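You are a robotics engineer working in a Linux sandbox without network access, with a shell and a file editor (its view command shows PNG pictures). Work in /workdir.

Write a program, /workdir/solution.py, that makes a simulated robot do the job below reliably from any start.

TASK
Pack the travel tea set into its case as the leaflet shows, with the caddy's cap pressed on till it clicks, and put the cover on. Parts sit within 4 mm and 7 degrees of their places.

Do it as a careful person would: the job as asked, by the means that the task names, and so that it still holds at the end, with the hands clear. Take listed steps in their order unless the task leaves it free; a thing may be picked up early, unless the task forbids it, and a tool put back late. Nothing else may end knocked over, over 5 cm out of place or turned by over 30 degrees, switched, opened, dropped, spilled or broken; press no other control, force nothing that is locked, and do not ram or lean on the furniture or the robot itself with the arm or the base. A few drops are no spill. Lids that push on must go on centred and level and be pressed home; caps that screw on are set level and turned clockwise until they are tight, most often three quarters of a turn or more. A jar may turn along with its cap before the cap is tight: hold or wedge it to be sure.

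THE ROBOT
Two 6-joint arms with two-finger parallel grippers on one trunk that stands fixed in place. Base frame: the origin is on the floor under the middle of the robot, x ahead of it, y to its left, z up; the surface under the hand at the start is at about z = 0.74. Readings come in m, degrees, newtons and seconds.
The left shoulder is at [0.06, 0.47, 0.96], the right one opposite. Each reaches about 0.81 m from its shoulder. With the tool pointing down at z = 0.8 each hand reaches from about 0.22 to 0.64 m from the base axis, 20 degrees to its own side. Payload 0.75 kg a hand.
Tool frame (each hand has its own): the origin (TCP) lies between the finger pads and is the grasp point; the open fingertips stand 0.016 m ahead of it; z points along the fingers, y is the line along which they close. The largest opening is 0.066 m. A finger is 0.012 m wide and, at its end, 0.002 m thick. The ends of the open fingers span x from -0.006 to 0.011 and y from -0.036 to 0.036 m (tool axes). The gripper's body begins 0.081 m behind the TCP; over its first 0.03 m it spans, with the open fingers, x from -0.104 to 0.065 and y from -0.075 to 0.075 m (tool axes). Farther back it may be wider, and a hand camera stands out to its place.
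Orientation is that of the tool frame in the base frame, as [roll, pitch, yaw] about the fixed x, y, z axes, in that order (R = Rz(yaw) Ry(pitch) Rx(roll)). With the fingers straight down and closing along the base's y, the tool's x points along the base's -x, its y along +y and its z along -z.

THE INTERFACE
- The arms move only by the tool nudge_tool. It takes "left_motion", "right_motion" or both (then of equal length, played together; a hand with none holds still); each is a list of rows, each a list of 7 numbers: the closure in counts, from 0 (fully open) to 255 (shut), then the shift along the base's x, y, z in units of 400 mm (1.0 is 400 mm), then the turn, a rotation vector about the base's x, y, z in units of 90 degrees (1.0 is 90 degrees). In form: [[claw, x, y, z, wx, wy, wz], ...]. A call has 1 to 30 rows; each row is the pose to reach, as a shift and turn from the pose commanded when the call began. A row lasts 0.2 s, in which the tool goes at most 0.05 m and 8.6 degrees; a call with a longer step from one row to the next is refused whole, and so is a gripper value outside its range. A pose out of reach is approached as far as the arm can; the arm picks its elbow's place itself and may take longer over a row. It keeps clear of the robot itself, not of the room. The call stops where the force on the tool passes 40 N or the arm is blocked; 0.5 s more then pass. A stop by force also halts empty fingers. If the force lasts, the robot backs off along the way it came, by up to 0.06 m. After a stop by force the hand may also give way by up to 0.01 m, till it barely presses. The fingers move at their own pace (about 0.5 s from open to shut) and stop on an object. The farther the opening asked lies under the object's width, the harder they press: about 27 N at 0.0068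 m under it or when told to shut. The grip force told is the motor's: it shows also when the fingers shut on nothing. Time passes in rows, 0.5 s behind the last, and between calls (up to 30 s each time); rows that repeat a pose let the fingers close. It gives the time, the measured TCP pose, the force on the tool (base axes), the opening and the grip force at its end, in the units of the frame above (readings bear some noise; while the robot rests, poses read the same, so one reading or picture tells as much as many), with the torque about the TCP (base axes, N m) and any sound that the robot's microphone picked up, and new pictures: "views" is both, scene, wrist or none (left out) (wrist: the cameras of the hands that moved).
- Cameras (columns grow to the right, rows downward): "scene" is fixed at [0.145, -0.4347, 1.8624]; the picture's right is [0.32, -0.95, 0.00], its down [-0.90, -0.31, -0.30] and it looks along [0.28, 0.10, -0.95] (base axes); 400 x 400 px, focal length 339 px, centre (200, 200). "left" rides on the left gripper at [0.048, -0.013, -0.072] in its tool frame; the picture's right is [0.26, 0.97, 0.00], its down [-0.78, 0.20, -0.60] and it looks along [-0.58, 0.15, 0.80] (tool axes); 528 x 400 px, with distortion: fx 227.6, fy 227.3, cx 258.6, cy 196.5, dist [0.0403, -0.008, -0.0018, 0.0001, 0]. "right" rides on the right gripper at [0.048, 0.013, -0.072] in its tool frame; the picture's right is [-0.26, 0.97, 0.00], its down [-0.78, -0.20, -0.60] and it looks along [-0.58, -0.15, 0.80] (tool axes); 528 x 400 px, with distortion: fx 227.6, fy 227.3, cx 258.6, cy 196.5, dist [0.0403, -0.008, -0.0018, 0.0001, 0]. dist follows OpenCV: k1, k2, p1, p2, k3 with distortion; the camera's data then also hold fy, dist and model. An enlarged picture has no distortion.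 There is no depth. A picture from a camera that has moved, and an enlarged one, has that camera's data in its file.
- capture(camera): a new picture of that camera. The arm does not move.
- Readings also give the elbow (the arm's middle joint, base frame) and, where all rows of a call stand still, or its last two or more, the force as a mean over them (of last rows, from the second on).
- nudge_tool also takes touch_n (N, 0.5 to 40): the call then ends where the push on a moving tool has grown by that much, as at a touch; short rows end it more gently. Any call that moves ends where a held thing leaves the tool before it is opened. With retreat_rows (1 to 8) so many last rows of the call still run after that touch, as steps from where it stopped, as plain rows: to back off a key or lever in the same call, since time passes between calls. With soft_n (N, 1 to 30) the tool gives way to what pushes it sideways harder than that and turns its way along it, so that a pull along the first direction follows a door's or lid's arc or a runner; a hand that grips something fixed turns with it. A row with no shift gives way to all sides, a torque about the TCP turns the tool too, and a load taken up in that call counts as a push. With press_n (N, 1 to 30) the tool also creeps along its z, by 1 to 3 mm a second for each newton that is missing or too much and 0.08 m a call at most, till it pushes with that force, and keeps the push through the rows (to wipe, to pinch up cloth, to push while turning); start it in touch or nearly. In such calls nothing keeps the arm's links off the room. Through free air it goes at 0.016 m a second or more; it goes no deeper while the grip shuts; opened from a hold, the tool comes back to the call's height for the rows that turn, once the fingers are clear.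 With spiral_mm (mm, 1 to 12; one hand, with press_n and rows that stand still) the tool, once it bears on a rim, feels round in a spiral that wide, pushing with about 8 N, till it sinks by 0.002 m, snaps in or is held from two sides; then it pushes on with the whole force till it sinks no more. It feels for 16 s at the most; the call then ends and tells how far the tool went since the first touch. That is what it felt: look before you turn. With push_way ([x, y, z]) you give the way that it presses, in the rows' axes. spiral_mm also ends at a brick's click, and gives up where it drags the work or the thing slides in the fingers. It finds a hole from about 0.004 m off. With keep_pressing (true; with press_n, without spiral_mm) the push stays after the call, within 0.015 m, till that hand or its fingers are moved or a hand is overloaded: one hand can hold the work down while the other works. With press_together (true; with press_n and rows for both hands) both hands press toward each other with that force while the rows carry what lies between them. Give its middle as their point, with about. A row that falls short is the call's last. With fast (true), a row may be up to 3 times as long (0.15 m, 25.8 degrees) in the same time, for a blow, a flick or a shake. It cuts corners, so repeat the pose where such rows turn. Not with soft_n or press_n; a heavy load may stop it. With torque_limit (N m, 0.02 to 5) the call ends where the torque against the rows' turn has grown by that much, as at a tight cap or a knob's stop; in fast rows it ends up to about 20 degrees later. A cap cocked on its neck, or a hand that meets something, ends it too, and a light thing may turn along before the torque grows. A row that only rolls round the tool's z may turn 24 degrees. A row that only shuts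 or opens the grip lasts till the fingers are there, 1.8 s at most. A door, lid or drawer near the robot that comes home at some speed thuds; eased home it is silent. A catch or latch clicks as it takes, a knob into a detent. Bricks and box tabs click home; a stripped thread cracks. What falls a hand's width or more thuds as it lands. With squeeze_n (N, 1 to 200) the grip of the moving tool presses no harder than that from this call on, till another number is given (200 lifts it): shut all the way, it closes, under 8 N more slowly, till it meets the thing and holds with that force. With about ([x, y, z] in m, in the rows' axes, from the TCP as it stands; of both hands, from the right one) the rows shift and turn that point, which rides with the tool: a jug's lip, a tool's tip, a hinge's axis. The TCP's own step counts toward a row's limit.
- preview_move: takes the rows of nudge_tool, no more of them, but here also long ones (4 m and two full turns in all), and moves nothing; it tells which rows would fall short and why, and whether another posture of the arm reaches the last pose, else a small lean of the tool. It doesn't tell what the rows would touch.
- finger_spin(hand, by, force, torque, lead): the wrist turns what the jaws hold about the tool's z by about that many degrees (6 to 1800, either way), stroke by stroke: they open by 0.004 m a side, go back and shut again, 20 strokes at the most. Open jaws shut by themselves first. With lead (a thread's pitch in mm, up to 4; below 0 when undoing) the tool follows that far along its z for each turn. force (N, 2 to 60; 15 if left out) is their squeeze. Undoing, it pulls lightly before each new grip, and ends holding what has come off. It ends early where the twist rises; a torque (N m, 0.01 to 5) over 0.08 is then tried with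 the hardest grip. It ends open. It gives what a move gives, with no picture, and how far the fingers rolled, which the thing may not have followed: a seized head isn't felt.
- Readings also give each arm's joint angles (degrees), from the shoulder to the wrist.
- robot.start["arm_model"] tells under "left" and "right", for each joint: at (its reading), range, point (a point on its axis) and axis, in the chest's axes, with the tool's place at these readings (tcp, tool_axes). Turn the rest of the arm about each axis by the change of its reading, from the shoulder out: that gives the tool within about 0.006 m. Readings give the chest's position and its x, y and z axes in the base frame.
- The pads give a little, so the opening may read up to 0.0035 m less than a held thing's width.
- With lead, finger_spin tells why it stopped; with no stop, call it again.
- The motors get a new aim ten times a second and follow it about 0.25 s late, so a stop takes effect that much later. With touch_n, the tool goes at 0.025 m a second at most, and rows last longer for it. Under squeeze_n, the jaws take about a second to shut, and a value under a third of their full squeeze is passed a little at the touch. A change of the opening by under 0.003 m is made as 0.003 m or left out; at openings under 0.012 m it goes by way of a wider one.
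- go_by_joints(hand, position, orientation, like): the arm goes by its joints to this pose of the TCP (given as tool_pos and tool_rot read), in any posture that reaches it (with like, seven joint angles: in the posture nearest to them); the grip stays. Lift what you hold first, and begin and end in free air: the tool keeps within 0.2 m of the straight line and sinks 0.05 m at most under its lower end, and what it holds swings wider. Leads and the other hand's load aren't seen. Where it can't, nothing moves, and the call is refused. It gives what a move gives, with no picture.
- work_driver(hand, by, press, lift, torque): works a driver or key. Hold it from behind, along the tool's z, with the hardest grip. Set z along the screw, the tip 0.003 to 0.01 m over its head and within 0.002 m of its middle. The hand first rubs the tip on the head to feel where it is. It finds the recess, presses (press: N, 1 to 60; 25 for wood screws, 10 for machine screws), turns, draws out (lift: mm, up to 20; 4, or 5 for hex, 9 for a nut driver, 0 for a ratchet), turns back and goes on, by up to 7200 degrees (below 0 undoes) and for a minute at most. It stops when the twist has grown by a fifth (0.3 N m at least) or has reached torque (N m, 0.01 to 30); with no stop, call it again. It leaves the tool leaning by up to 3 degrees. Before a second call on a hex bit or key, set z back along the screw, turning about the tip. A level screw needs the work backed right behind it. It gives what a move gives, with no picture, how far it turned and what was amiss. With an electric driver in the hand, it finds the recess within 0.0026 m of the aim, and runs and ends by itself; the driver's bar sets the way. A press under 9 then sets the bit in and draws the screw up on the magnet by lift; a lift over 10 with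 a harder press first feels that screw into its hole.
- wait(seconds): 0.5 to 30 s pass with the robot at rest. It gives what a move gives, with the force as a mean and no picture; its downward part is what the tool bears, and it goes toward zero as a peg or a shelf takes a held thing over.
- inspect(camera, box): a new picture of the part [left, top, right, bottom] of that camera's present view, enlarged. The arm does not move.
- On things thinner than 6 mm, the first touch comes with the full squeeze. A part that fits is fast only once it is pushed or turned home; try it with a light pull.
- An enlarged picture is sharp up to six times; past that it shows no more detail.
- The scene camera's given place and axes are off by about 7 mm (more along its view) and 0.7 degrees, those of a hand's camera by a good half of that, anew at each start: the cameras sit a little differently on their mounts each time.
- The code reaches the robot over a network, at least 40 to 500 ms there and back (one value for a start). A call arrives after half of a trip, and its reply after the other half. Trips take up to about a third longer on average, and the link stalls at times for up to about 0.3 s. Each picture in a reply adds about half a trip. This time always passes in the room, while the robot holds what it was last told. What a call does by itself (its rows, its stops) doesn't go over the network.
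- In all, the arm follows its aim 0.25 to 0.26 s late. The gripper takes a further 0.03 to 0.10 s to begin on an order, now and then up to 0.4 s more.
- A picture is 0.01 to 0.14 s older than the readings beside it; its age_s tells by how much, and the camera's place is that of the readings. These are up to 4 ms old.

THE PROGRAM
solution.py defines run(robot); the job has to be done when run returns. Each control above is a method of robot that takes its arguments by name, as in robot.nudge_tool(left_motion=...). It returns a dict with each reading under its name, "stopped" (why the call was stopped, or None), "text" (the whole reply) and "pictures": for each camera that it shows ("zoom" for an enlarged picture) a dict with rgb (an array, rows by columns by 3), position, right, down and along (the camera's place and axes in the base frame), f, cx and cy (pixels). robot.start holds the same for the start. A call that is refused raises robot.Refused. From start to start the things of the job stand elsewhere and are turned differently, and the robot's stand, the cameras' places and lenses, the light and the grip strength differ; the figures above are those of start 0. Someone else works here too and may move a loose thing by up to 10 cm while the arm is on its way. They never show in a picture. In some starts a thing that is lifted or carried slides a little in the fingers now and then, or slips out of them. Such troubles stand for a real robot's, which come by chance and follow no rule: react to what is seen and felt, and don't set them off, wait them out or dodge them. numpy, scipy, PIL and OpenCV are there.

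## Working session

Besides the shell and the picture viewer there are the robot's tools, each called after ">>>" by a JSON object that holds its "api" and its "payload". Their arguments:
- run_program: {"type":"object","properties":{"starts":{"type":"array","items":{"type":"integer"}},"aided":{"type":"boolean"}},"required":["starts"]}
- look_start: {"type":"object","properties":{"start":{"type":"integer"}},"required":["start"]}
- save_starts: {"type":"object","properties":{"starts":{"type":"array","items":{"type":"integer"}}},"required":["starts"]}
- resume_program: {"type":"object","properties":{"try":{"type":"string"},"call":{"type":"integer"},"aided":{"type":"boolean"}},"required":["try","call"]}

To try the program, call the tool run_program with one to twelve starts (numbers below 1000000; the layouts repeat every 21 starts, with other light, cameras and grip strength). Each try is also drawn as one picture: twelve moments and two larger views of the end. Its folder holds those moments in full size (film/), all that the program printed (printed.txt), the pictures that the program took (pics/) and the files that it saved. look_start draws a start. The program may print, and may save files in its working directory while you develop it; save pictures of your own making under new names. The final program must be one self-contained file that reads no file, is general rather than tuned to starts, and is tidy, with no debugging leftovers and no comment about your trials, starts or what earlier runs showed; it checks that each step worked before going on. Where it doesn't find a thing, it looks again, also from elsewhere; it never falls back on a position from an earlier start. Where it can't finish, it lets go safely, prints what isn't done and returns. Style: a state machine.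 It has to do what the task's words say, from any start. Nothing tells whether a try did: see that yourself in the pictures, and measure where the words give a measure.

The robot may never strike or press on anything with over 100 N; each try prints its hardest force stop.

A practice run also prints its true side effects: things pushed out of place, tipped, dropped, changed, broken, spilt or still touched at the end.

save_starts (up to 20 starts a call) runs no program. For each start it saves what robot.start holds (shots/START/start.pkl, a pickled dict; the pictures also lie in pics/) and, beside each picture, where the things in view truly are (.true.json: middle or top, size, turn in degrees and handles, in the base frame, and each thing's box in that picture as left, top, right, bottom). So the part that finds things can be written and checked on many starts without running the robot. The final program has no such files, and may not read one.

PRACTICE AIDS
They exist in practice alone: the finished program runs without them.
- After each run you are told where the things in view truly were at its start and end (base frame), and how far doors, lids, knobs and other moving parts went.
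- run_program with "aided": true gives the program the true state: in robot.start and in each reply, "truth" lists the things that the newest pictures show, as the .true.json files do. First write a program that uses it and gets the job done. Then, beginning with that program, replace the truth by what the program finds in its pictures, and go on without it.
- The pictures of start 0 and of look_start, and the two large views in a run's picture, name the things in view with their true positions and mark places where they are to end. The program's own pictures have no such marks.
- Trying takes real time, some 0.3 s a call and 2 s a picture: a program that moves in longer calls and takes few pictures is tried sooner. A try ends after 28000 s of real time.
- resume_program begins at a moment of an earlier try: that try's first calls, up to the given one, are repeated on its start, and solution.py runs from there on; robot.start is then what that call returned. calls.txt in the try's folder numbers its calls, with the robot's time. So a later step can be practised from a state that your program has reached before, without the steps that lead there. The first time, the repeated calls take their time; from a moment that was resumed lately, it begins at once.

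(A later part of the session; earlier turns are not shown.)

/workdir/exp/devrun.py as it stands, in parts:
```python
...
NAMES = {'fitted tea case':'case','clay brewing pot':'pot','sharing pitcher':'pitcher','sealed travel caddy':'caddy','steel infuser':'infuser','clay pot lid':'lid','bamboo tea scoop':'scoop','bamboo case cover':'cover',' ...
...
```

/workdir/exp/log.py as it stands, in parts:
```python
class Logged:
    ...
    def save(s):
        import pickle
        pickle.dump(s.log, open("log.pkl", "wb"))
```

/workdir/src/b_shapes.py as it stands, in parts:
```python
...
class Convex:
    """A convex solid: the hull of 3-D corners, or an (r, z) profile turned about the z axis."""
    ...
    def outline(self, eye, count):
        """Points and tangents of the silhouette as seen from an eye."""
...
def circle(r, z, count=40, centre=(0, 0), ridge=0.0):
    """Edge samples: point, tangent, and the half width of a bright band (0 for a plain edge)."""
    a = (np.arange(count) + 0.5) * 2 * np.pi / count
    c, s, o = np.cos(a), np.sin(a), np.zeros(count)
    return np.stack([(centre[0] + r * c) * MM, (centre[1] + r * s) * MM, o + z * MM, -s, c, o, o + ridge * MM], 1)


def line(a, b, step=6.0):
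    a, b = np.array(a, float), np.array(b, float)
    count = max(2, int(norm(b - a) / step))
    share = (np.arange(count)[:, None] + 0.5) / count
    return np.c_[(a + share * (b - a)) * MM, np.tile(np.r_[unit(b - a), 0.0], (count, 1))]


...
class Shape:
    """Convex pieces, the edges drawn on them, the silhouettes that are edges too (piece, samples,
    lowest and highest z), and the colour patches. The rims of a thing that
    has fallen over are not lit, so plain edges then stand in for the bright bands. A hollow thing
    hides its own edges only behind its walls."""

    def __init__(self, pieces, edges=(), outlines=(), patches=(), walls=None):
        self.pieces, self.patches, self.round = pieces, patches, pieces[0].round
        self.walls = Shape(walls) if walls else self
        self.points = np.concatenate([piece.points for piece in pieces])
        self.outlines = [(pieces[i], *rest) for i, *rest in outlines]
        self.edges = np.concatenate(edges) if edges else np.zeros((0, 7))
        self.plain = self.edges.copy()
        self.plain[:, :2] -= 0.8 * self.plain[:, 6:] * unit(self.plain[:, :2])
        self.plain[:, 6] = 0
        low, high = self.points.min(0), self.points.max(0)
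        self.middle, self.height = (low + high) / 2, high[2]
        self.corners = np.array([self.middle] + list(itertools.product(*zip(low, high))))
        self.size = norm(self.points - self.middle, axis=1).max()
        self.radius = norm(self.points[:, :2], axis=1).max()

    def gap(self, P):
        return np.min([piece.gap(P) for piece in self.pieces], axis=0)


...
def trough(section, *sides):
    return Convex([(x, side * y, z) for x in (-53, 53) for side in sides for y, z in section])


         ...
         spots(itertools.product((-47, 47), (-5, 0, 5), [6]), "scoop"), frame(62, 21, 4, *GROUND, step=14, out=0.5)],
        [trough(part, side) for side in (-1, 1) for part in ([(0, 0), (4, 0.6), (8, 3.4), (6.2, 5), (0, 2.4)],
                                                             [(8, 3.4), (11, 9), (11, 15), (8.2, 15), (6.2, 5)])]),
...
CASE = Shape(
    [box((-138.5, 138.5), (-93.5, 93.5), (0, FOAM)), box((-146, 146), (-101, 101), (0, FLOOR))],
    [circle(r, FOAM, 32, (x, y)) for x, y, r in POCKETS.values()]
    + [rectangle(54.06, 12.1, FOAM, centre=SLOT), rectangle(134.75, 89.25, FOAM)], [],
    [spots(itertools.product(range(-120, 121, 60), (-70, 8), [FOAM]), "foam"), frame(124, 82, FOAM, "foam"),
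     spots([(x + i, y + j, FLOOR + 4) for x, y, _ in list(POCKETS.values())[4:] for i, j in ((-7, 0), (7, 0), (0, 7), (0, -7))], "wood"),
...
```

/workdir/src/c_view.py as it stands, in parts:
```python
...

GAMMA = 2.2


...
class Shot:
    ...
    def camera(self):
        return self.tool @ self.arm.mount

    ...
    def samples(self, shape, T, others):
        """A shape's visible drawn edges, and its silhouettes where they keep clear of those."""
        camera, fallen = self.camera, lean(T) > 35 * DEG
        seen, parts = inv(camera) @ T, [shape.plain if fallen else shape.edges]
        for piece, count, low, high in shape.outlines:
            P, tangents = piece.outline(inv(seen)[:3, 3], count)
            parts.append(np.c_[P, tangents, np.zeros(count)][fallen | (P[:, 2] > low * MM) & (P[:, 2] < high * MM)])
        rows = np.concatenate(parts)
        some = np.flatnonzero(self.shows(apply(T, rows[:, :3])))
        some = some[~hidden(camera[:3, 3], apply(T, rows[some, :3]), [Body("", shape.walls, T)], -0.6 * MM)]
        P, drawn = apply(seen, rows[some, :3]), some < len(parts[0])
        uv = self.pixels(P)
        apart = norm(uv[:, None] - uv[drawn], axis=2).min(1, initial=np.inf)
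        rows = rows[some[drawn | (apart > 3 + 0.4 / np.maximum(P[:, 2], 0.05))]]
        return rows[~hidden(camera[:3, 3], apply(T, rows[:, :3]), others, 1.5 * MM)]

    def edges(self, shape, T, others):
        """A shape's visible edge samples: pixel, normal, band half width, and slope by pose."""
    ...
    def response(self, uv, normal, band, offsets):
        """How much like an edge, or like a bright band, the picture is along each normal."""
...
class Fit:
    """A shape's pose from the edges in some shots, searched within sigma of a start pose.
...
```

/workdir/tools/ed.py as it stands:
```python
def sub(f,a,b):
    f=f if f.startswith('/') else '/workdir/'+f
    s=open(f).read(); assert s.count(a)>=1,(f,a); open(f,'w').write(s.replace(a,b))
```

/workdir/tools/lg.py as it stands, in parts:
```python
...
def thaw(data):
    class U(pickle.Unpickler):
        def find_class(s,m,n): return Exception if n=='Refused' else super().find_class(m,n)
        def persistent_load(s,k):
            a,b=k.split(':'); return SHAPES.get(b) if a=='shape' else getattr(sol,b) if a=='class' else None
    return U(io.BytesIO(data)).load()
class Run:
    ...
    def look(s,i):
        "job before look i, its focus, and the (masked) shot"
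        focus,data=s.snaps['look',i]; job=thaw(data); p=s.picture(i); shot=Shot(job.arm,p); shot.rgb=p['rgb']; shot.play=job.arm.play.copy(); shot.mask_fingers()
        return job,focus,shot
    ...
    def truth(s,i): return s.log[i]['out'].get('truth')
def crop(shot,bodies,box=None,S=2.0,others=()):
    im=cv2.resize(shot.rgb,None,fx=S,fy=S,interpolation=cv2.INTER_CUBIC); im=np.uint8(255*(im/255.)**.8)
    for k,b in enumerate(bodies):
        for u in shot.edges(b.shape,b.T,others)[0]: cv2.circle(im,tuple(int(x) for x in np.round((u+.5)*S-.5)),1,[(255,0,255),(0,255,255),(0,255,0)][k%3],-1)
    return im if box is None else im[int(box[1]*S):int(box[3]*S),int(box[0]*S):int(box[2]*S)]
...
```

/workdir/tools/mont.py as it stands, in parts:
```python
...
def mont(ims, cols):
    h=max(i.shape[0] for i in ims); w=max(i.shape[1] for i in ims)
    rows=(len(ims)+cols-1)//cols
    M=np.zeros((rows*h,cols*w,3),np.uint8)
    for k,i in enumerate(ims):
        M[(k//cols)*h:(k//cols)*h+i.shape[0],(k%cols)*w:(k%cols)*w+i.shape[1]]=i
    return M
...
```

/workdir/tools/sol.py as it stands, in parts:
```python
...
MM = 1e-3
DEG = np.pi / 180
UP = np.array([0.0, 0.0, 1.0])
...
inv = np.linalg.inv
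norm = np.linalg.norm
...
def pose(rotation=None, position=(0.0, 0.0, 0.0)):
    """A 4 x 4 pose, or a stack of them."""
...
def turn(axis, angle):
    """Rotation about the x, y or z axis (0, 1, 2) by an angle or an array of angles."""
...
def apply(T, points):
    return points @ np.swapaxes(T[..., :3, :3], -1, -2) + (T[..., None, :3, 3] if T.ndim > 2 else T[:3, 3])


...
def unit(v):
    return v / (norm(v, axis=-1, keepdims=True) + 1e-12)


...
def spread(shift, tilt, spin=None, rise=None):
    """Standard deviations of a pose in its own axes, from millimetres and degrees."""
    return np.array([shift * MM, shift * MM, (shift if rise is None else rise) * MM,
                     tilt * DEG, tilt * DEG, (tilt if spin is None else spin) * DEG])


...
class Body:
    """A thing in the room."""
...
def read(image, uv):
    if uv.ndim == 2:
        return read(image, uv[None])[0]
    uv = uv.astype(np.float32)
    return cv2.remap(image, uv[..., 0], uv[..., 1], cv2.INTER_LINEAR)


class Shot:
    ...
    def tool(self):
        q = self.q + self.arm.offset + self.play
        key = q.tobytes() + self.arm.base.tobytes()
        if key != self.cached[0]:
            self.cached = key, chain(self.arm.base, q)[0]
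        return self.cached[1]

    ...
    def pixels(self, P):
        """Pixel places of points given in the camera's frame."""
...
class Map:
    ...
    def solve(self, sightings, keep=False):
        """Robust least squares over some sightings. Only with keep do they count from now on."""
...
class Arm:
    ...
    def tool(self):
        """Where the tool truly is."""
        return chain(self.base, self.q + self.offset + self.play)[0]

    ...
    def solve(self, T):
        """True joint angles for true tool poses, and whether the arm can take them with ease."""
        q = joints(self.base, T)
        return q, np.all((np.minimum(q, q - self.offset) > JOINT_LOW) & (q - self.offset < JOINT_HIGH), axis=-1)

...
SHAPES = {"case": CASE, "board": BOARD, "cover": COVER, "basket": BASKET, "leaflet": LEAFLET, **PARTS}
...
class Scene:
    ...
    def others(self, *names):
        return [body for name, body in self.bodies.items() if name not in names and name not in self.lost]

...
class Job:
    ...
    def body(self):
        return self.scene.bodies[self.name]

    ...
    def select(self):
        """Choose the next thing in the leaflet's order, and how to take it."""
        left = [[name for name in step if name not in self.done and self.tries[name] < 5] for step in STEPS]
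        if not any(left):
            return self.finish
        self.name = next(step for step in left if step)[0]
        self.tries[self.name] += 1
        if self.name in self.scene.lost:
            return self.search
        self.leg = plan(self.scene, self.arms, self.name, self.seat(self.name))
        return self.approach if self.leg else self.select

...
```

```bash
cd /workdir/tools
python - <<'E'
from lg import *
R=Run('018_start2')
ks=[k for k in R.snaps if k[0]=='look']
print(len(ks))
for t in R.truth(ks[30][1]): print(t)
print(R.log[ks[30][1]-1]['out']['text'][:1500])
E
sed -n 1,140p ../runs/018_start2/trace.txt | cut -c1-170
```

```text
81
{'name': 'fitted tea case', 'centre': [0.48, -0.354, 0.753], 'size': [0.292, 0.202, 0.027], 'yaw': -86.0, 'tilt': 0, 'foot_top_z': [0.74, 0.767]}
{'name': 'clay brewing pot', 'centre': [0.58, -0.03, 0.771], 'size': [0.06, 0.06, 0.046], 'yaw': -90.0, 'tilt': 0, 'foot_top_z': [0.748, 0.794]}
{'name': 'sharing pitcher', 'centre': [0.652, -0.014, 0.77], 'size': [0.054, 0.054, 0.06], 'yaw': -96.0, 'tilt': 0, 'foot_top_z': [0.74, 0.8]}
{'name': 'sealed travel caddy', 'centre': [0.58, -0.122, 0.779], 'size': [0.045, 0.045, 0.063], 'yaw': -90.0, 'tilt': 0, 'foot_top_z': [0.748, 0.811]}
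{'name': 'tasting cup', 'centre': [0.45, -0.252, 0.767], 'size': [0.047, 0.047, 0.034], 'yaw': -106.0, 'tilt': 0, 'foot_top_z': [0.75, 0.784]}
{'name': 'tasting cup', 'centre': [0.453, -0.321, 0.767], 'size': [0.047, 0.047, 0.034], 'yaw': 74.0, 'tilt': 0, 'foot_top_z': [0.75, 0.784]}
{'name': 'tasting cup', 'centre': [0.458, -0.39, 0.767], 'size': [0.047, 0.047, 0.034], 'yaw': -101.0, 'tilt': 0, 'foot_top_z': [0.75, 0.784]}
{'name': 'tasting cup', 'centre': [0.463, -0.456, 0.767], 'size': [0.047, 0.047, 0.034], 'yaw': -89.0, 'tilt': 0, 'foot_top_z': [0.75, 0.784]}
{'name': 'steel infuser', 'centre': [0.585, 0.069, 0.766], 'size': [0.054, 0.054, 0.037], 'yaw': -144.0, 'tilt': 0, 'foot_top_z': [0.748, 0.785]}
{'name': 'clay pot lid', 'centre': [0.5, 0.062, 0.761], 'size': [0.055, 0.055, 0.027], 'yaw': -90.0, 'tilt': 0, 'foot_top_z': [0.748, 0.775]}
{'name': 'bamboo tea scoop', 'centre': [0.408, -0.356, 0.771], 'size': [0.106, 0.022, 0.015], 'yaw': -86.0, 'tilt': 3, 'foot_top_z': [0.761, 0.781]}
{'name': 'bamboo case cover', 'centre': [0.451, -0.704, 0.8], 'size': [0.29, 0.2, 0.12], 'yaw': -54.0, 'tilt': 0, 'foot_top_z': [0.74, 0.86], 'handles': [[0.451, -0.704, 0.853]]}
{'name': 'travel caddy cap', 'centre': [0.5, -0.03, 0.756], 'size': [0.046, 0.046, 0.016], 'yaw': -90.0, 'tilt': 0, 'foot_top_z': [0.748, 0.764]}
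{'name': 'tea ware board', 'centre': [0.46, -0.03, 0.744], 'size': [0.28, 0.32, 0.008], 'yaw': -90.0, 'tilt': 0, 'foot_top_z': [0.74, 0.748]}
{'name': 'red t-shirt', 'centre': [0.599, 0.307, 0.783], 'corners': [[0.5, 0.376, 0.755], [0.62, 0.195, 0.754], [0.692, 0.233, 0.756], [0.604, 0.398, 0.751]], 'top_z': 0.875, 'own_corners': [[0.518, 0.319, 0.747], [0.607, 0.334, 0.746], [0.618, 0.207, 0.746], [0.545, 0.383, 0.747]], 'lies_open': 0.16, 'neck': [0.687, 0.247, 0.747]}
{'name': 'travel tea set leaflet', 'centre': [0.796, -0.347, 0.873], 'size': [0.42, 0.193, 0.265], 'yaw': -75.0, 'tilt': 0, 'foot_top_z': [0.74, 1.005]}
clock: 296.3
left_tool_pos: [0.2667, 0.6786, 1.0421]
left_tool_rot: [-179.8, 0.4, -134.3]
left_contact_force: [0.3, -0.1, 0.2]
left_mean force: [0.37, 0.17, -0.13]
left_wrist_torque: [-0.02, -0.01, 0.03]
left_grip_width: 0.0661
left_grasp_force: 0.1
left_joint angles: [-45.3, -12.5, 0.0, 107.1, 0.1, 85.1, 0.3]
left_elbow: [0.0551, 0.4651, 1.266]
right_tool_pos: [0.5605, -0.0567, 0.8562]
right_tool_rot: [177.6, 26.5, -134.1]
right_contact_force: [17.3, 13.9, -2.7]
right_mean force: [15.66, 12.76, -2.02]
right_wrist_torque: [-0.11, 0.09, 0.03]
right_grip_width: 0.0661
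right_grasp_force: 0.0
right_joint angles: [37.7, 50.8, 0.0, 52.4, 7.8, 51.2, -12.4]
right_elbow: [0.274, -0.305, 1.1041]
right joints allow a turn about the tool's z of: [180.0, -160.0]
chest position: [0.0002, 0.0002, 0.96]
chest axes: [[1.0, 0.0, 0.0], [0.0, 1.0, 0.0], [0.0, 0.0, 1.0]]
0 survey w=66.1 f=[-1.3  1.5 -0.2]
== scoop right cost 0.3 tilt 0/0 seat t=67 cpu=39 wall=114
   look 39: 5 seen | scoop 0.91 [ 7.9 -3.9 -0. ] tilt 0/0 yaw -0.8 
   look 41: 3 seen | scoop 0.90 [ 7.8 -3.8 -0. ] tilt 0/0 yaw -0.6 
44 carry w=20.9 f=[-1.  -1.1  2.8]
   look 48: 3 seen | case 0.78 [ 3.4 -4.2  0.1] tilt 0/0 yaw -1.0 | held 0.88 [ 4.4 -5.3 -1.5] tilt 1/1 yaw -0.2 grip [-1.8  0.3 -0.2  0.7  0.4 -0. ]
   look 50: 3 seen | case 0.75 [ 3.1 -4.3  0.1] tilt 0/0 yaw -1.1 | held 0.88 [ 4.5 -5.4 -0.7] tilt 1/1 yaw -1.0 grip [-1.6  0.3  0.   1.   0.4 -0.1]
   look 52: 3 seen | case 0.77 [ 3.3 -4.4  0.1] tilt 0/0 yaw -0.9 | held 0.89 [ 4.6 -5.7 -0.8] tilt 0/1 yaw -0.9 grip [-1.5  0.2  0.   0.9  0.4 -0.1]
      miss [0.7 0.4 0.9] f [2.3 0.9 5.7]
55 release w=20.9 f=[2.4 1.2 7.1]
   look 58: 3 seen | scoop 0.95 [ 3.7 -3.8  0.1] tilt 3/3 yaw -0.8 
== green cup right cost 0.2 tilt 0/0 seat t=131 cpu=41 wall=144
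   look 63: 5 seen | green cup 0.96 [ 5.1 -3.6 -0.1] tilt 0/0 
   look 65: 4 seen | green cup 0.91 [ 5.1 -3.4 -0.1] tilt 0/0 
69 carry w=45.0 f=[0.9 0.  5.8]
   look 72: 5 seen | case 0.80 [ 5.3 -5.2  0. ] tilt 0/0 yaw -0.7 | held 0.60 [ 6.9 -6.8 -0.4] tilt 0/0 grip [ 1.   0.   0.1  0.1  0.1 -0.1]
   look 74: 5 seen | case 0.76 [ 6.3 -5.8  0.1] tilt 0/0 yaw -0.7 | held 0.70 [ 8.  -7.1  0.4] tilt 0/0 grip [ 0.1 -0.1  1.2 -0.4  0.2 -0.1]
   look 76: 5 seen | case 0.76 [ 7.  -6.2  0.1] tilt 0/0 yaw -0.7 | held 0.74 [ 8.9 -7.6  0.6] tilt 0/0 grip [-0.1 -0.3  1.9 -0.   0.5 -0.1]
      miss [-3.  -1.9 -2.6] f [-5.2 -3.   2. ]
      miss [ 0.5  0.5 -0.2] f [-7.6 -4.3  2.2]
      miss [1.3 0.1 4.2] f [ 1.4  0.1 10.6]
81 release w=44.8 f=[ 1.  -0.7 11.1]
   look 84: 6 seen | green cup 0.96 [ 8.2 -7.1 -0.5] tilt 0/0 
== blue cup right cost 1.3 tilt 18/18 seat t=169 cpu=44 wall=168
   look 89: 5 seen | blue cup 0.93 [13.1 -3.4 -0. ] tilt 0/0 
   look 91: 4 seen | blue cup 0.91 [13.8 -3.5  0.1] tilt 0/0 
94 carry w=44.6 f=[ -9.7 -13.    1.6]
   look 98: 3 seen | case 0.80 [ 8.2 -8.1  0.1] tilt 0/0 yaw -1.0 | held 0.82 [ 9.6 -8.7 -0.5] tilt 0/0 grip [-2.3  0.2  2.3  0.3  0.3  0.2]
   look 100: 3 seen | case 0.75 [ 8.7 -9.1  0.1] tilt 0/0 yaw -1.0 | held 0.81 [10.4 -9.2  0.4] tilt 0/1 grip [-2.4  0.1  2.5  0.5  0.2  0.2]
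   look 102: 2 seen | case 0.76 [ 8.4 -8.5  0.1] tilt 0/0 yaw -0.9 | held 0.81 [10. -9. -0.] tilt 0/1 grip [-2.2  0.2  2.   0.6  0.1  0.2]
      miss [-1.2  0.  -0.2] f [2.2 1.  3.9]
      miss [-0.3 -0.2 -0.2] f [-6.1 -3.2  3.3]
      miss [0.9 0.4 2.6] f [-9.4 -3.4  8. ]
107 release w=44.6 f=[-10.   -4.6   8.8]
   look 110: 3 seen | blue cup 0.96 [10.4 -8.9 -0.7] tilt 0/0 
== white cup right cost 0.1 tilt 0/0 seat t=210 cpu=46 wall=194
   look 115: 5 seen | white cup 0.92 [10.7 -4.7 -0.1] tilt 0/0 
   look 117: 6 seen | white cup 0.82 [11.3 -4.4 -0.1] tilt 0/0 
121 carry w=45.2 f=[0.2 0.4 4.8]
   look 124: 2 seen | case 0.84 [ 8.5 -7.5  0.1] tilt 0/0 yaw -0.9 | held 0.70 [10.8 -5.  -2. ] tilt 14/0 grip [-2.5  0.  -2.1  1.7 13.5 -0.4]
   look 126: 2 seen | case 0.86 [ 7.8 -7.9  0.1] tilt 0/0 yaw -1.0 | held 0.58 [10.2 -5.5 -3.4] tilt 0/14 grip [-2.5  0.  -2.1  1.7 13.5 -0.4]
   look 128: 2 seen | case 0.80 [ 7.8 -8.   0.1] tilt 0/0 yaw -1.0 | held 0.75 [ 7.4 -8.2 -1.2] tilt 10/14 grip [-1.7 -0.3 -0.5 -0.3  3.4 -0.7]
      miss [ 0.4  0.3 -1.2] f [-0.1  0.2  2.8]
      miss [ 0.3  0.5 -1. ] f [2.  0.8 2.8]
      miss [0.8 0.3 2.6] f [-0.8  0.2  8.1]
132 release w=45.2 f=[-0.4  1.1  7.8]
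   look 135: 2 seen | white cup 0.95 [ 8.2 -6.6 -0.9] tilt 0/0 
== black cup right cost 0.1 tilt 0/0 seat t=248 cpu=49 wall=218
   look 140: 7 seen | black cup 0.96 [12.5 -5.4  0.9] tilt 0/0 
   look 142: 7 seen | black cup 0.88 [12.6 -5.5  1. ] tilt 0/0 
145 carry w=45.5 f=[-11.4 -12.5   4.4]
   look 148: 2 seen | case 0.84 [ 7.9 -7.4  0.1] tilt 0/0 yaw -1.0 | held 0.76 [ 8.1 -7.1  0.6] tilt 3/1 grip [-0.9 -0.1 -0.3  0.7  2.9 -0.1]
   look 150: 2 seen | case 0.84 [ 7.5 -7.7  0.1] tilt 0/0 yaw -1.0 | held 0.82 [ 6.1 -8.7  2.1] tilt 3/3 grip [-1.5 -0.1  1.   0.5  0.3 -0.1]
   look 152: 2 seen | case 0.83 [ 7.6 -7.7  0.1] tilt 0/0 yaw -1.0 | held 0.89 [ 6.  -8.5  2. ] tilt 0/0 grip [-1.3 -0.3  0.8  0.3  0.4 -0.1]
      miss [-0.  -0.2  0.3] f [ 2.1 -0.1  3.2]
      miss [-0.1  0.2 -0.5] f [ 2.4 -0.4  3. ]
      miss [0.5 0.2 5.1] f [-0.8  0.2 12.6]
158 release w=45.5 f=[-0.5 -0.2 13.7]
   look 161: 2 seen | black cup 0.99 [ 6.9 -7.6  0.4] tilt 1/0 
== pot right cost 2.9 tilt 26/26 seat t=287 cpu=51 wall=243
   look 166: 5 seen | pot 0.95 [12.2 -7.5  0.1] tilt 0/0 
   look 168: 4 seen | pot 0.91 [12.5 -7.2  0.1] tilt 0/0 
174 carry w=57.8 f=[-19.5 -15.9   1.9]
   look 178: 3 seen | case 0.79 [ 8.8 -6.5  0. ] tilt 0/0 yaw -1.0 | held 0.69 [ 9.4 -7.2  1.5] tilt 0/1 grip [-2.7  0.1  1.1  0.3  0.4  0.1]
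   look 180: 3 seen | case 0.79 [ 8.8 -7.6 -0.1] tilt 0/0 yaw -1.0 | held 0.67 [ 9.4 -8.5  1.4] tilt 0/1 grip [-2.7  0.1  1.1  0.2  0.4  0.2]
   look 182: 4 seen | case 0.81 [ 8.8 -7.2 -0.1] tilt 0/0 yaw -0.8 | held 0.72 [ 9.7 -7.8  0.6] tilt 0/1 grip [-2.7  0.1  1.1  0.2  0.4  0.1]
      miss [ 0.1 -0.6  0.2] f [0.6 0.1 2.9]
      miss [ 0.4 -0.5  1. ] f [2.1 1.1 3.5]
      miss [1.5 0.5 4.5] f [0.3 1.  7.5]
186 release w=57.8 f=[-0.2  1.   8.3]
   look 189: 4 seen | pot 0.94 [11.  -7.9  0.6] tilt 0/0 
== pitcher right cost 8.9 tilt 51/51 seat t=330 cpu=53 wall=271
   look 194: 2 seen | pitcher 0.96 [12.9 -9.1 -0.3] tilt 0/0 
   look 196: 2 seen | pitcher 0.92 [12.7 -8.4 -0.2] tilt 0/0 
202 carry w=49.9 f=[-16.6 -15.5   5.1]
   BLOCKED 202 ('the arm lags too far',) ['run_', 'step', 'carry', 'lift', 'follow']
202 recover w=49.9 f=[-16.6 -15.5   5.1]
203 carry w=49.9 f=[ 9.2  9.2 -5.5]
   BLOCKED 203 ('the arm lags too far',) ['run_', 'step', 'carry', 'lift', 'follow']
203 recover w=49.9 f=[ 9.2  9.2 -5.5]
204 carry w=49.9 f=[-0.5  0.8 -7.9]
   look 207: 3 seen | case 0.95 [ 8.3 -7.2 -0.2] tilt 0/0 yaw -0.8 | held 0.60 [ 8.5 -8.2 -0.8] tilt 1/1 grip [-2.6  0.2 -0.8  0.7 -0.5 -0.3]
   look 209: 4 seen | case 0.90 [ 7.4 -6.8 -0.2] tilt 0/0 yaw -0.7 | held 0.72 [ 7.4 -8.1 -0.9] tilt 0/0 grip [-2.9  0.2 -0.3  0.8 -0.1 -0.4]
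   look 211: 3 seen | case 0.91 [ 7.5 -7.3 -0.2] tilt 0/0 yaw -0.6 | held 0.73 [ 7.8 -8.5 -0.7] tilt 0/0 grip [-2.8  0.1 -0.3  0.7 -0.2 -0.3]
      miss [-0.6 -0.8  1. ] f [-5.7  1.1  2.7]
      miss [ 0.6 -0.5  1.9] f [-14.    0.2   3.1]
      miss [-0.1 -0.4  2.9] f [-1.9 -0.3  4. ]
216 release w=49.9 f=[-2.9 -0.6  5.4]
   look 219: 3 seen | pitcher 0.86 [ 6.8 -6.7  0.3] tilt 0/0 
== caddy right cost 0.6 tilt 18/18 seat t=379 cpu=55 wall=302
   look 224: 3 seen | caddy 0.86 [11.3 -7.6  0.2] tilt 0/0 
   look 226: 2 seen | caddy 0.88 [11.2 -7.2  0.1] tilt 0/0 
230 carry w=43.6 f=[-15.5 -10.3   2.9]
   look 234: 2 seen | case 0.88 [ 8.9 -7.  -0.2] tilt 0/0 yaw -1.0 | held 0.88 [ 7.  -8.1 -0.4] tilt 1/0 grip [-1.2 -0.1  0.2  0.2  0.6 -0.1]
   look 236: 2 seen | case 0.80 [ 8.5 -7.5 -0.2] tilt 0/0 yaw -1.0 | held 0.79 [ 7.3 -8.1 -0.9] tilt 0/0 grip [-1.2 -0.1  0.1  0.3  0.6 -0.1]
   look 238: 2 seen | case 0.88 [ 9.  -7.3 -0.2] tilt 0/0 yaw -1.0 | held 0.83 [ 8.  -8.4 -0.3] tilt 0/0 grip [-1.2 -0.1 -0.   0.3  0.5 -0.1]
      miss [-0.6  0.1 -1. ] f [0.2 0.5 3.2]
      miss [-0.3  0.5 -1.1] f [2.4 0.6 3.2]
      miss [0.7 0.1 2.4] f [-3.6 -0.5  9.6]
242 release w=43.6 f=[-2.3 -0.8  9.6]
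   look 245: 2 seen | caddy 0.84 [ 7.5 -8.3 -0.1] tilt 1/0 
== cap right cost 0.8 tilt 9/9 seat t=419 cpu=57 wall=326
   look 249: 2 seen | cap 0.99 [12.4 -6.8 -0.7] tilt 0/0 
   look 251: 2 seen | cap 0.89 [12.5 -7.  -0.7] tilt 0/0 
257 carry w=44.6 f=[-4.1 -4.6  2.4]
   look 260: 2 seen | caddy UNSEEN [ 6.8 -8.6 -0.1] tilt 1/0 | held 0.76 [ 6.3 -8.4 -2. ] tilt 3/1 grip [-2.8 -0.5  1.1 -0.2  2.7  0. ]
   look 262: 2 seen | caddy UNSEEN [ 6.8 -8.6 -0.1] tilt 1/0 | held 0.89 [ 7.  -8.4 -0.9] tilt 4/4 grip [-0.6  0.1 -0.2  0.5 -0.4  0. ]
   look 264: 2 seen | caddy UNSEEN [ 6.8 -8.6 -0.1] tilt 1/0 | held 0.86 [ 7.6 -8.1 -1.8] tilt 0/0 grip [-0.6  0.1 -0.3  0.5 -0.2 -0. ]
      miss [-0.3 -1.1 -0.8] f [1.9 0.4 3.6]
      miss [ 0.6 -0.1 -0.4] f [-5.9  0.8  2.3]
270 release w=44.6 f=[-7.3  0.6  2.7]
   look 273: 3 seen | cap 0.84 [ 6.8 -8.8 -1.2] tilt 0/0 
273 press w=57.6 f=[-1.9 -0.9 -5. ]
   TEXT 281 heard: snap
      miss [-0.1 -0.9 -0.9] f [-0.4 -0.9 -5.6]
   look 288: 2 seen | cap 0.77 [ 5.  -8.2  1.6] tilt 0/0 
== infuser left cost 1.5 tilt 26/26 [0.355, 0.0, 0.748] t=477 cpu=59 wall=369
   look 294: 1 seen | infuser 0.76 [14.3 -5.   0.4] tilt 0/0 
   look 296: 1 seen | infuser 0.78 [14.7 -5.4  0.4] tilt 0/0 
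302 carry w=52.7 f=[-9.9  6.7  2.2]
   look 305: 4 seen  | held 0.63 [10.7 -2.8  0.5] tilt 3/1 grip [-0.7  0.4 -0.4  1.3  2.5 -0. ]
   look 307: 4 seen  | held 0.60 [10.  -2.9  0.9] tilt 1/3 grip [-0.9  0.4 -0.2  1.4  3.1 -0.1]
      miss [-0.1 -0.5  1.9] f [ 0.2 -0.3  4.7]
311 release w=52.7 f=[0.2 1.8 4. ]
   look 314: 3 seen | infuser 0.79 [10.5 -2.2  0.8] tilt 0/0 
== infuser right cost 0.0 tilt 0/0 seat t=520 cpu=61 wall=393
   look 322: 3 seen | infuser 0.76 [12.  -3.4  0.9] tilt 0/0 
   look 324: 2 seen | infuser UNSEEN [12.  -3.5  0.9] tilt 0/0 
== infuser right cost 2.4 tilt 25/40 seat t=544 cpu=69 wall=410
   look 329: 2 seen | infuser UNSEEN [22.3  2.5  7.8] tilt 65/0 
== infuser right cost 0.0 tilt 0/0 seat t=560 cpu=69 wall=416
   look 333: 3 seen | infuser 0.74 [13.2 -4.   0.6] tilt 0/0 
   look 335: 3 seen | infuser 0.73 [12.6 -4.2  0.6] tilt 0/0 
338 carry w=52.9 f=[ -7.3 -12.1   4.7]
   look 341: 4 seen | pot 0.96 [10.9 -9.8  0.4] tilt 0/0 | held 0.59 [10.7 -9.7 -0.5] tilt 0/0 grip [-0.1  0.  -0.2  0.1 -0.3 -0. ]
   look 343: 2 seen | pot UNSEEN [10.9 -9.8  0.4] tilt 0/0 | held 0.59 [ 11.5 -10.    0.1] tilt 0/1 grip [-0.1  0.  -0.2  0.1 -0.3 -0. ]
   look 345: 2 seen | pot UNSEEN [10.9 -9.8  0.4] tilt 0/0 | held 0.64 [10.6 -9.6  0.6] tilt 1/0 grip [-1.3  0.3 -0.4  0.7  0.7 -0. ]
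      miss [ 0.2 -0.3  0.2] f [2.2 0.8 3.5]
      miss [-0.2 -0.3 -0.4] f [1.8 1.  3.5]
      miss [ 0.3 -0.1  0.8] f [2.2 0.9 3.5]
```

```bash
cd /workdir/tools; cat > ds.py <<'E'
# data set of close looks per part: (shot, T, others, held, truth offset frame)
from lg import *
def entries(name,runs):
    out=[]
    for run in runs:
        R=Run(run)
        for k in R.snaps:
            if k[0]!='look': continue
            focus,data=R.snaps[k]; job=thaw(data)
            if not (job.name==name or (name=='cup' and 'cup' in job.name)): continue
            job,focus,shot=R.look(k[1]); n=job.name; held=job.grip is not None
            ts=[t for t in R.truth(k[1]) or [] if NAMES.get(t['name'])==n or ('cup' in n and t['name']=='tasting cup')]
            T=shot.tool@inv(job.grip) if held else job.body.T
            t=min(ts,key=lambda t:norm(np.array(t['centre'])-T[:3,3])) if ts else None
            shot.paints={}; 
            out.append(dict(shot=shot,T=T,name=n,held=held,others=job.scene.others(n),truth=t,tag=R.log[k[1]]['tag'],run=run,i=k[1],job=job,all=R.truth(k[1])))
    return out
R18=['018_start%d'%s for s in (2,4,6,7,8,9)]
def zoom(e,shape=None,T=None,half=90,S=3.0):
    shot=e['shot']; T=e['T'] if T is None else T; sh=shape or SHAPES[e['name']]
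    c=shot.pixels(apply(inv(shot.camera)@T,sh.middle)); x,y=np.clip(c,[half,half],[528-half,400-half]).astype(int)
    return crop(shot,[Body('',sh,T)] if shape else [],(x-half,y-half,x+half,y+half),S,e['others'])
E
python - <<'E'
from ds import *
ims=[]
for n in ('cup','pitcher','caddy','infuser','lid','cap'):
    E=[e for e in entries(n,R18[:1]) if e['held']]
    ims.append(zoom(E[-1],half=85,S=3))
save('../out/m1.png',mont(ims,3))
E
```

```text
(no output)
```

View /workdir/out/m1.png

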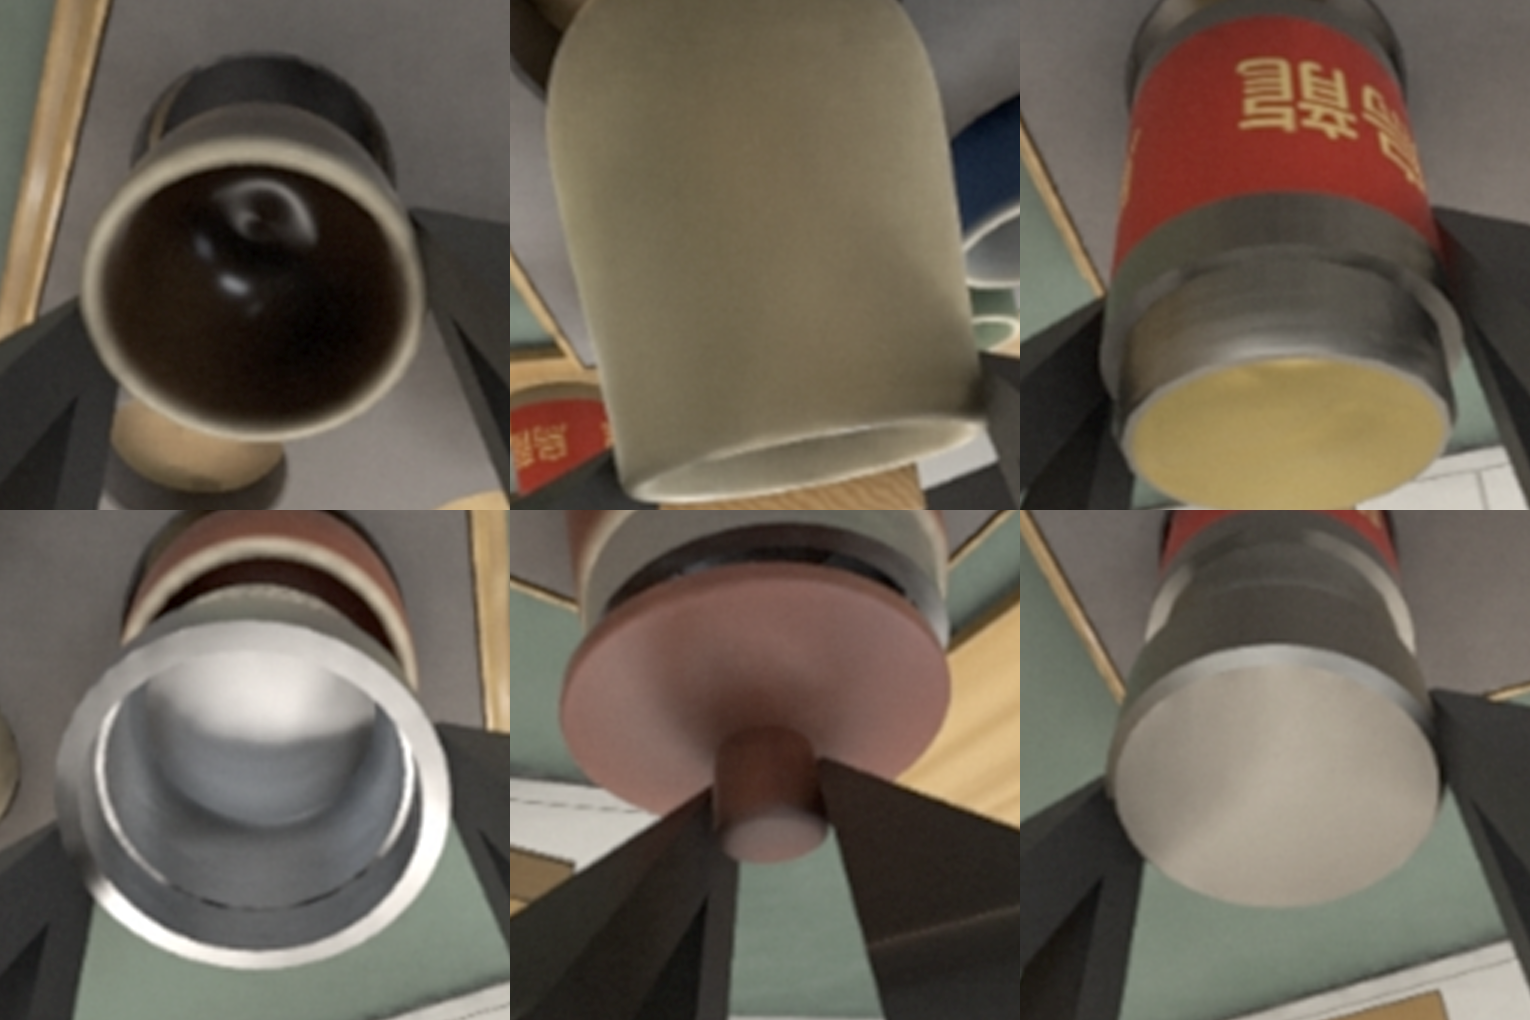

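```bash
cd /workdir/tools; python - <<'E'
from ed import sub
sub('src/b_shapes.py','''    """Convex pieces, the edges drawn on them, the silhouettes that are edges too (piece, samples,
    lowest and highest z), and the colour patches. The rims of a thing that
    has fallen over are not lit, so plain edges then stand in for the bright bands. A hollow thing
    hides its own edges only behind its walls."""

    def __init__(self, pieces, edges=(), outlines=(), patches=(), walls=None):''','''    """Convex pieces, the edges drawn on them, the silhouettes that are edges too (piece, samples,
    lowest and highest z), and the colour patches. Seen from close by, or fallen over, a thing may
    show finer edges. A hollow thing hides its own edges only behind its walls."""

    def __init__(self, pieces, edges=(), outlines=(), patches=(), fine=None, walls=None):''')
sub('src/b_shapes.py','''        self.plain = self.edges.copy()
        self.plain[:, :2] -= 0.8 * self.plain[:, 6:] * unit(self.plain[:, :2])
        self.plain[:, 6] = 0
''','''        self.fine = np.concatenate(fine) if fine else self.edges
''')
sub('src/b_shapes.py','''        [trough(part, side) for side in (-1, 1) for part in (''','''        walls=[trough(part, side) for side in (-1, 1) for part in (''')
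sub('src/b_shapes.py','''def line(a, b, step=6.0):''','''def lip(edges, eye):
    """Edges with each bright band, taken as a round lip, given by its silhouettes from an eye."""
    bands = edges[edges[:, 6] > 0]
    across = unit(np.cross(bands[:, 3:6], bands[:, :3] - eye))
    bands, across = np.r_[bands, bands], np.r_[across, -across]
    shown = across[:, 2] > np.where((across * bands[:, :3])[:, :2].sum(1) > 0, -0.2, 0.3)
    bands = np.c_[bands[:, :3] + bands[:, 6:] * across, bands[:, 3:6], 0 * bands[:, 6]]
    return np.r_[edges[edges[:, 6] == 0], bands[shown]]


def line(a, b, step=6.0):''')
sub('src/c_view.py','''        seen, parts = inv(camera) @ T, [shape.plain if fallen else shape.edges]
        for piece, count, low, high in shape.outlines:
            P, tangents = piece.outline(inv(seen)[:3, 3], count)''','''        seen, eye = inv(camera) @ T, apply(inv(T), camera[:3, 3])
        parts = [lip(shape.fine, eye) if fallen or norm(eye - shape.middle) < CLOSE_BY else shape.edges]
        for piece, count, low, high in shape.outlines:
            P, tangents = piece.outline(eye, count)''')
sub('src/c_view.py','GAMMA = 2.2\n','GAMMA, CLOSE_BY = 2.2, 0.15\n')
E
cat > opt.py <<'E'
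from ds import *
from scipy.optimize import minimize
def fits(E,shape,sig=spread(1.5,2.5),upd=False):
    F=[Fit([e['shot']],shape,e['T'],sig,e['others']) for e in E]
    if upd:
        for e,f in zip(E,F):
            if f.support>.5: e['T']=f.T
    return F
def misses(e,shape,T):
    s=e['shot']; uv,n,b,J=s.edges(shape,T,e['others']); off=np.arange(-4,4.1,.5); st=s.response(uv,n,b,off)
    a,bb,c=st[:,:-2],st[:,1:-1],st[:,2:]
    peak=np.where((bb>=a)&(bb>c)&(bb>.04)&(a>0)&(c>0),bb/(bb+.15),0); place=off[1:-1]+.25*np.clip((a-c)/np.minimum(a-2*bb+c,-1e-6),-1,1)
    k=(peak**2*np.exp(-.5*(place/1.8)**2)).argmax(1); i=np.arange(len(k))
    return uv,n,place[i,k],peak[i,k],J
def calibrate(E,make,p0,free,iters=5,prior=1.0):
    "Gauss-Newton on shape parameters with the poses marginalised; samples matched by nearest neighbour"
    p=np.array(p0,float); free=list(free)
    for it in range(iters):
        sh=make(*p); F=fits(E,sh,upd=True); H=np.eye(len(free))/prior**2; g=-(p-p0)[free]/prior**2
        shs=[make(*(p+.2*np.eye(len(p))[k])) for k in free]
        for e,f in zip(E,F):
            if f.support<.55: continue
            uv,n,m,pk,J=misses(e,sh,f.T); D=[]
            for s2 in shs:
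                u2,n2=e['shot'].edges(s2,f.T,e['others'])[:2]
                d=norm(uv[:,None]-u2,axis=2)+20*(1-np.abs(n@n2.T)); j=d.argmin(1)
                v=((u2[j]-uv)*n2[j]).sum(1)*np.sign((n*n2[j]).sum(1))/.2
                D.append(np.where((d.min(1)<4)&(np.abs(v)<4.5),v,0))
            A=np.c_[np.array(D).T,J]; w=pk/(1+(m/1.2)**2)**2*min(1,60/len(m))*4
            M=A.T@(A*w[:,None]); r=A.T@(w*m); k=len(free)
            M[k:,k:]+=np.diag((spread(3,3) if e['held'] or e['tag']!='approach' else spread(3,.7,3))**-2.)
            S=M[:k,k:]@inv(M[k:,k:]); H+=M[:k,:k]-S@M[k:,:k]; g+=r[:k]-S@r[k:]
        p[free]+=np.linalg.solve(H,g)
        print(np.round(p,2),'support %.3f'%np.mean([f.support for f in F]),'held %.3f'%np.mean([f.support for e,f in zip(E,F) if e['held']]))
    print('sd',np.sqrt(np.diag(inv(H))))
    return p
def bias(E,shape):
    "error of the fitted middle against truth, taken relative to the fitted case; in axes (away from camera, sideways, up)"
    out={}
    for e,f in zip(E,fits(E,shape)):
        s=e['shot']; B=e['job'].scene.bodies; tc=[t for t in e['all'] if t['name']=='fitted tea case']
        if not tc or e['truth'] is None or f.support<.6 or e['tag']=='approach': continue
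        fc=Fit([s],CASE,B['case'].T,spread(2,.8),[o for o in e['others'] if o.name!='case']+[Body('',shape,f.T)],pivot=s.tool)
        if fc.support<.7 or fc.count<60: continue
        Tc=pose(turn(2,tc[0]['yaw']*DEG),np.r_[tc[0]['centre'][:2],.74]); c=apply(Tc@inv(fc.T)@f.T,shape.middle*[0,0,1])
        if norm(c-Tc[:3,3])>.16: continue
        u=unit(((Tc@inv(fc.T)@f.T)[:3,3]-(Tc@inv(fc.T)@s.camera)[:3,3])*[1,1,0]); d=(c-e['truth']['centre'])/MM
        out.setdefault(e['held'],[]).append([d@u,d@np.cross(UP,u),d[2]])
    for k,v in out.items(): print('held' if k else 'seated',len(v),'mean',np.mean(v,0),'median',np.median(v,0),'sd',np.std(v,0))
def near(E,d=.15): return [e for e in E if norm(e['shot'].camera[:3,3]-apply(e['T'],SHAPES[e['name']].middle))<d]
E
python - <<'E'
from opt import *
E=near(entries('cup',R18[:4])); print(len(E))
def make(r0,r1,r2,r3,r4,rc,zc,t,zb):
    return Shape([Convex([(r0,zb),(r1,4.5),(r2,9),(r3,15),(r4,32.7)])],[circle(22.07,33.4,56,ridge=1.6)],[(0,64,3.,30.)],fine=[circle(rc,zc,56,ridge=t)])
p=[14,18.3,20.6,22,23.4,22.2,32.7,1.3,0]
bias(E,make(*p))
p=calibrate(E,make,p,[1,2,3,4,6,7])
bias(E,make(*p))
H=[e for e in E if e['held']]
save('../out/m1.png',mont([zoom(e,make(*p)) for e in H[::len(H)//6][:6]],3))
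E
```

```text
99
held 45 mean [ 1.55 -0.1  -2.63] median [ 1.33 -0.22 -2.7 ] sd [1.28 0.76 1.85]
seated 10 mean [ 1.13 -0.16  0.19] median [ 1.24 -0.24 -0.02] sd [0.58 0.44 0.95]
[14.   18.42 20.71 22.16 23.79 22.2  32.87  1.26  0.  ] support 0.839 held 0.798
[14.   18.5  20.8  22.25 23.99 22.2  32.93  1.26  0.  ] support 0.852 held 0.808
[14.   18.6  20.89 22.32 24.11 22.2  32.91  1.27  0.  ] support 0.847 held 0.803
[14.   18.71 20.99 22.39 24.19 22.2  32.83  1.29  0.  ] support 0.852 held 0.806
[14.   18.83 21.08 22.44 24.26 22.2  32.69  1.3   0.  ] support 0.851 held 0.808
sd [0.06 0.04 0.02 0.06 0.11 0.02]
held 43 mean [ 3.57 -0.06 -4.8 ] median [ 3.16 -0.32 -3.85] sd [2.19 0.88 3.48]
seated 9 mean [ 1.44 -0.22 -0.53] median [ 1.68 -0.21 -0.79] sd [0.98 0.56 1.15]
```

```bash
cd /workdir/tools; python - <<'E'
s=open('opt.py').read()
s=s.replace('''            M[k:,k:]+=np.diag((spread(3,3) if e['held'] or e['tag']!='approach' else spread(3,.7,3))**-2.)
''','''            M[k:,k:]+=np.diag(spread(3,3)**-2.)
            mid=sh.middle*[0,0,1]; Jc=np.c_[f.T[:3,:3],f.T[:3,:3]@np.cross(np.eye(3),mid).T]
            if e.get('c') is not None:
                d=e['c']-apply(f.T,mid); W=np.diag(e['w']); W=W/(1+d@W@d/9); M[k:,k:]+=Jc.T@W@Jc; r[k:]+=Jc.T@W@d
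            if e['truth'] and e['truth']['tilt']==0:
                d=f.T[:3,:3].T@np.cross(f.T[:3,2],UP); W=1/(.7*DEG)**2; M[k+3:k+5,k+3:k+5]+=W*np.eye(2); r[k+3:k+5]+=W*d[:2]
''')
s+='''
def anchor(E):
    "true middles in the map's frame, by way of the case (or the ground for standing things)"
    for e in E:
        s=e['shot']; B=e['job'].scene.bodies; tc=[t for t in e['all'] if t['name']=='fitted tea case']; e['c']=None
        if e['truth'] is None: continue
        t=e['truth']
        if e['tag']=='approach':
            if t['tilt']==0: e['c'],e['w']=np.array(t['centre']),np.array([0,0,1/(1.2*MM)**2])
            continue
        if not tc: continue
        fc=Fit([s],CASE,B['case'].T,spread(2,.8),[o for o in e['others'] if o.name!='case']+[Body('',SHAPES[e['name']],e['T'])],pivot=s.tool)
        if fc.support<.7 or fc.count<60: continue
        Tc=pose(turn(2,tc[0]['yaw']*DEG),np.r_[tc[0]['centre'][:2],.74])
        if norm(np.array(t['centre'])-Tc[:3,3])<.17: e['c'],e['w']=apply(fc.T@inv(Tc),np.array(t['centre'])),np.full(3,1/(.8*MM)**2)
    return E
def bias(E,shape):
    out={}
    for e,f in zip(E,fits(E,shape)):
        if e['c'] is None or f.support<.6: continue
        u=unit((f.T-e['shot'].camera)[:3,3]*[1,1,0]); d=(apply(f.T,shape.middle*[0,0,1])-e['c'])/MM*(e['w']>0)
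        out.setdefault('held' if e['held'] else e['tag'],[]).append([d@u,d@np.cross(UP,u),d[2],(f.T[:3,2]@u/DEG) if e['truth']['tilt']==0 else np.nan])
    for k,v in out.items(): print('  ',k,len(v),'median',np.nanmedian(v,0),'sd',np.nanstd(v,0))
'''
open('opt.py','w').write(s)
E
python - <<'E'
from opt import *
E=anchor(near(entries('cup',R18[:4]))); print(len(E))
def make(r0,r1,r2,r3,r4,rc,zc,t,zb):
    return Shape([Convex([(r0,zb),(r1,4.5),(r2,9),(r3,15),(r4,32.7),(10,34)])],[circle(22.07,33.4,56,ridge=1.6)],[(0,64,3.,30.)],fine=[circle(rc,zc,56,ridge=t)])
p=[14,18.3,20.6,22,23.4,21.9,32.7,1.3,0]
bias(E,make(*p))
p=calibrate(E,make,p,[1,2,3,4,5,6,7],iters=7)
bias(E,make(*p))
H=[e for e in E if e['held']]
save('../out/m1.png',mont([zoom(e,make(*p)) for e in H[::len(H)//6][:6]],3))
E
```

```text
99
   approach 22 median [0.   0.   0.63 0.02] sd [0.   0.   2.48 1.39]
   held 45 median [ 1.2  -0.28 -1.72  0.83] sd [1.12 0.69 1.84 0.58]
   check 9 median [ 0.69 -0.18  1.32 -0.22] sd [0.53 0.48 0.83 0.57]
[14.   18.33 20.62 21.99 23.55 21.74 32.56  1.26  0.  ] support 0.852 held 0.814
[14.   18.37 20.66 21.97 23.63 21.64 32.27  1.26  0.  ] support 0.847 held 0.811
[14.   18.4  20.68 21.93 23.7  21.57 32.03  1.28  0.  ] support 0.852 held 0.816
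[14.   18.42 20.67 21.89 23.75 21.53 31.86  1.3   0.  ] support 0.856 held 0.821
[14.   18.36 20.62 21.85 23.76 21.49 31.82  1.32  0.  ] support 0.854 held 0.815
[14.   18.29 20.58 21.82 23.77 21.47 31.86  1.32  0.  ] support 0.858 held 0.819
[14.   18.24 20.55 21.78 23.75 21.45 31.89  1.32  0.  ] support 0.853 held 0.814
sd [0.06 0.04 0.03 0.07 0.03 0.09 0.02]
   approach 22 median [ 0.    0.    0.09 -0.66] sd [0.   0.   3.87 3.25]
   held 45 median [ 1.57 -0.19 -0.37  0.08] sd [2.83 0.91 3.64 2.36]
   check 9 median [-0.37 -0.19  3.85 -0.59] sd [1.26 0.47 2.33 3.98]
```

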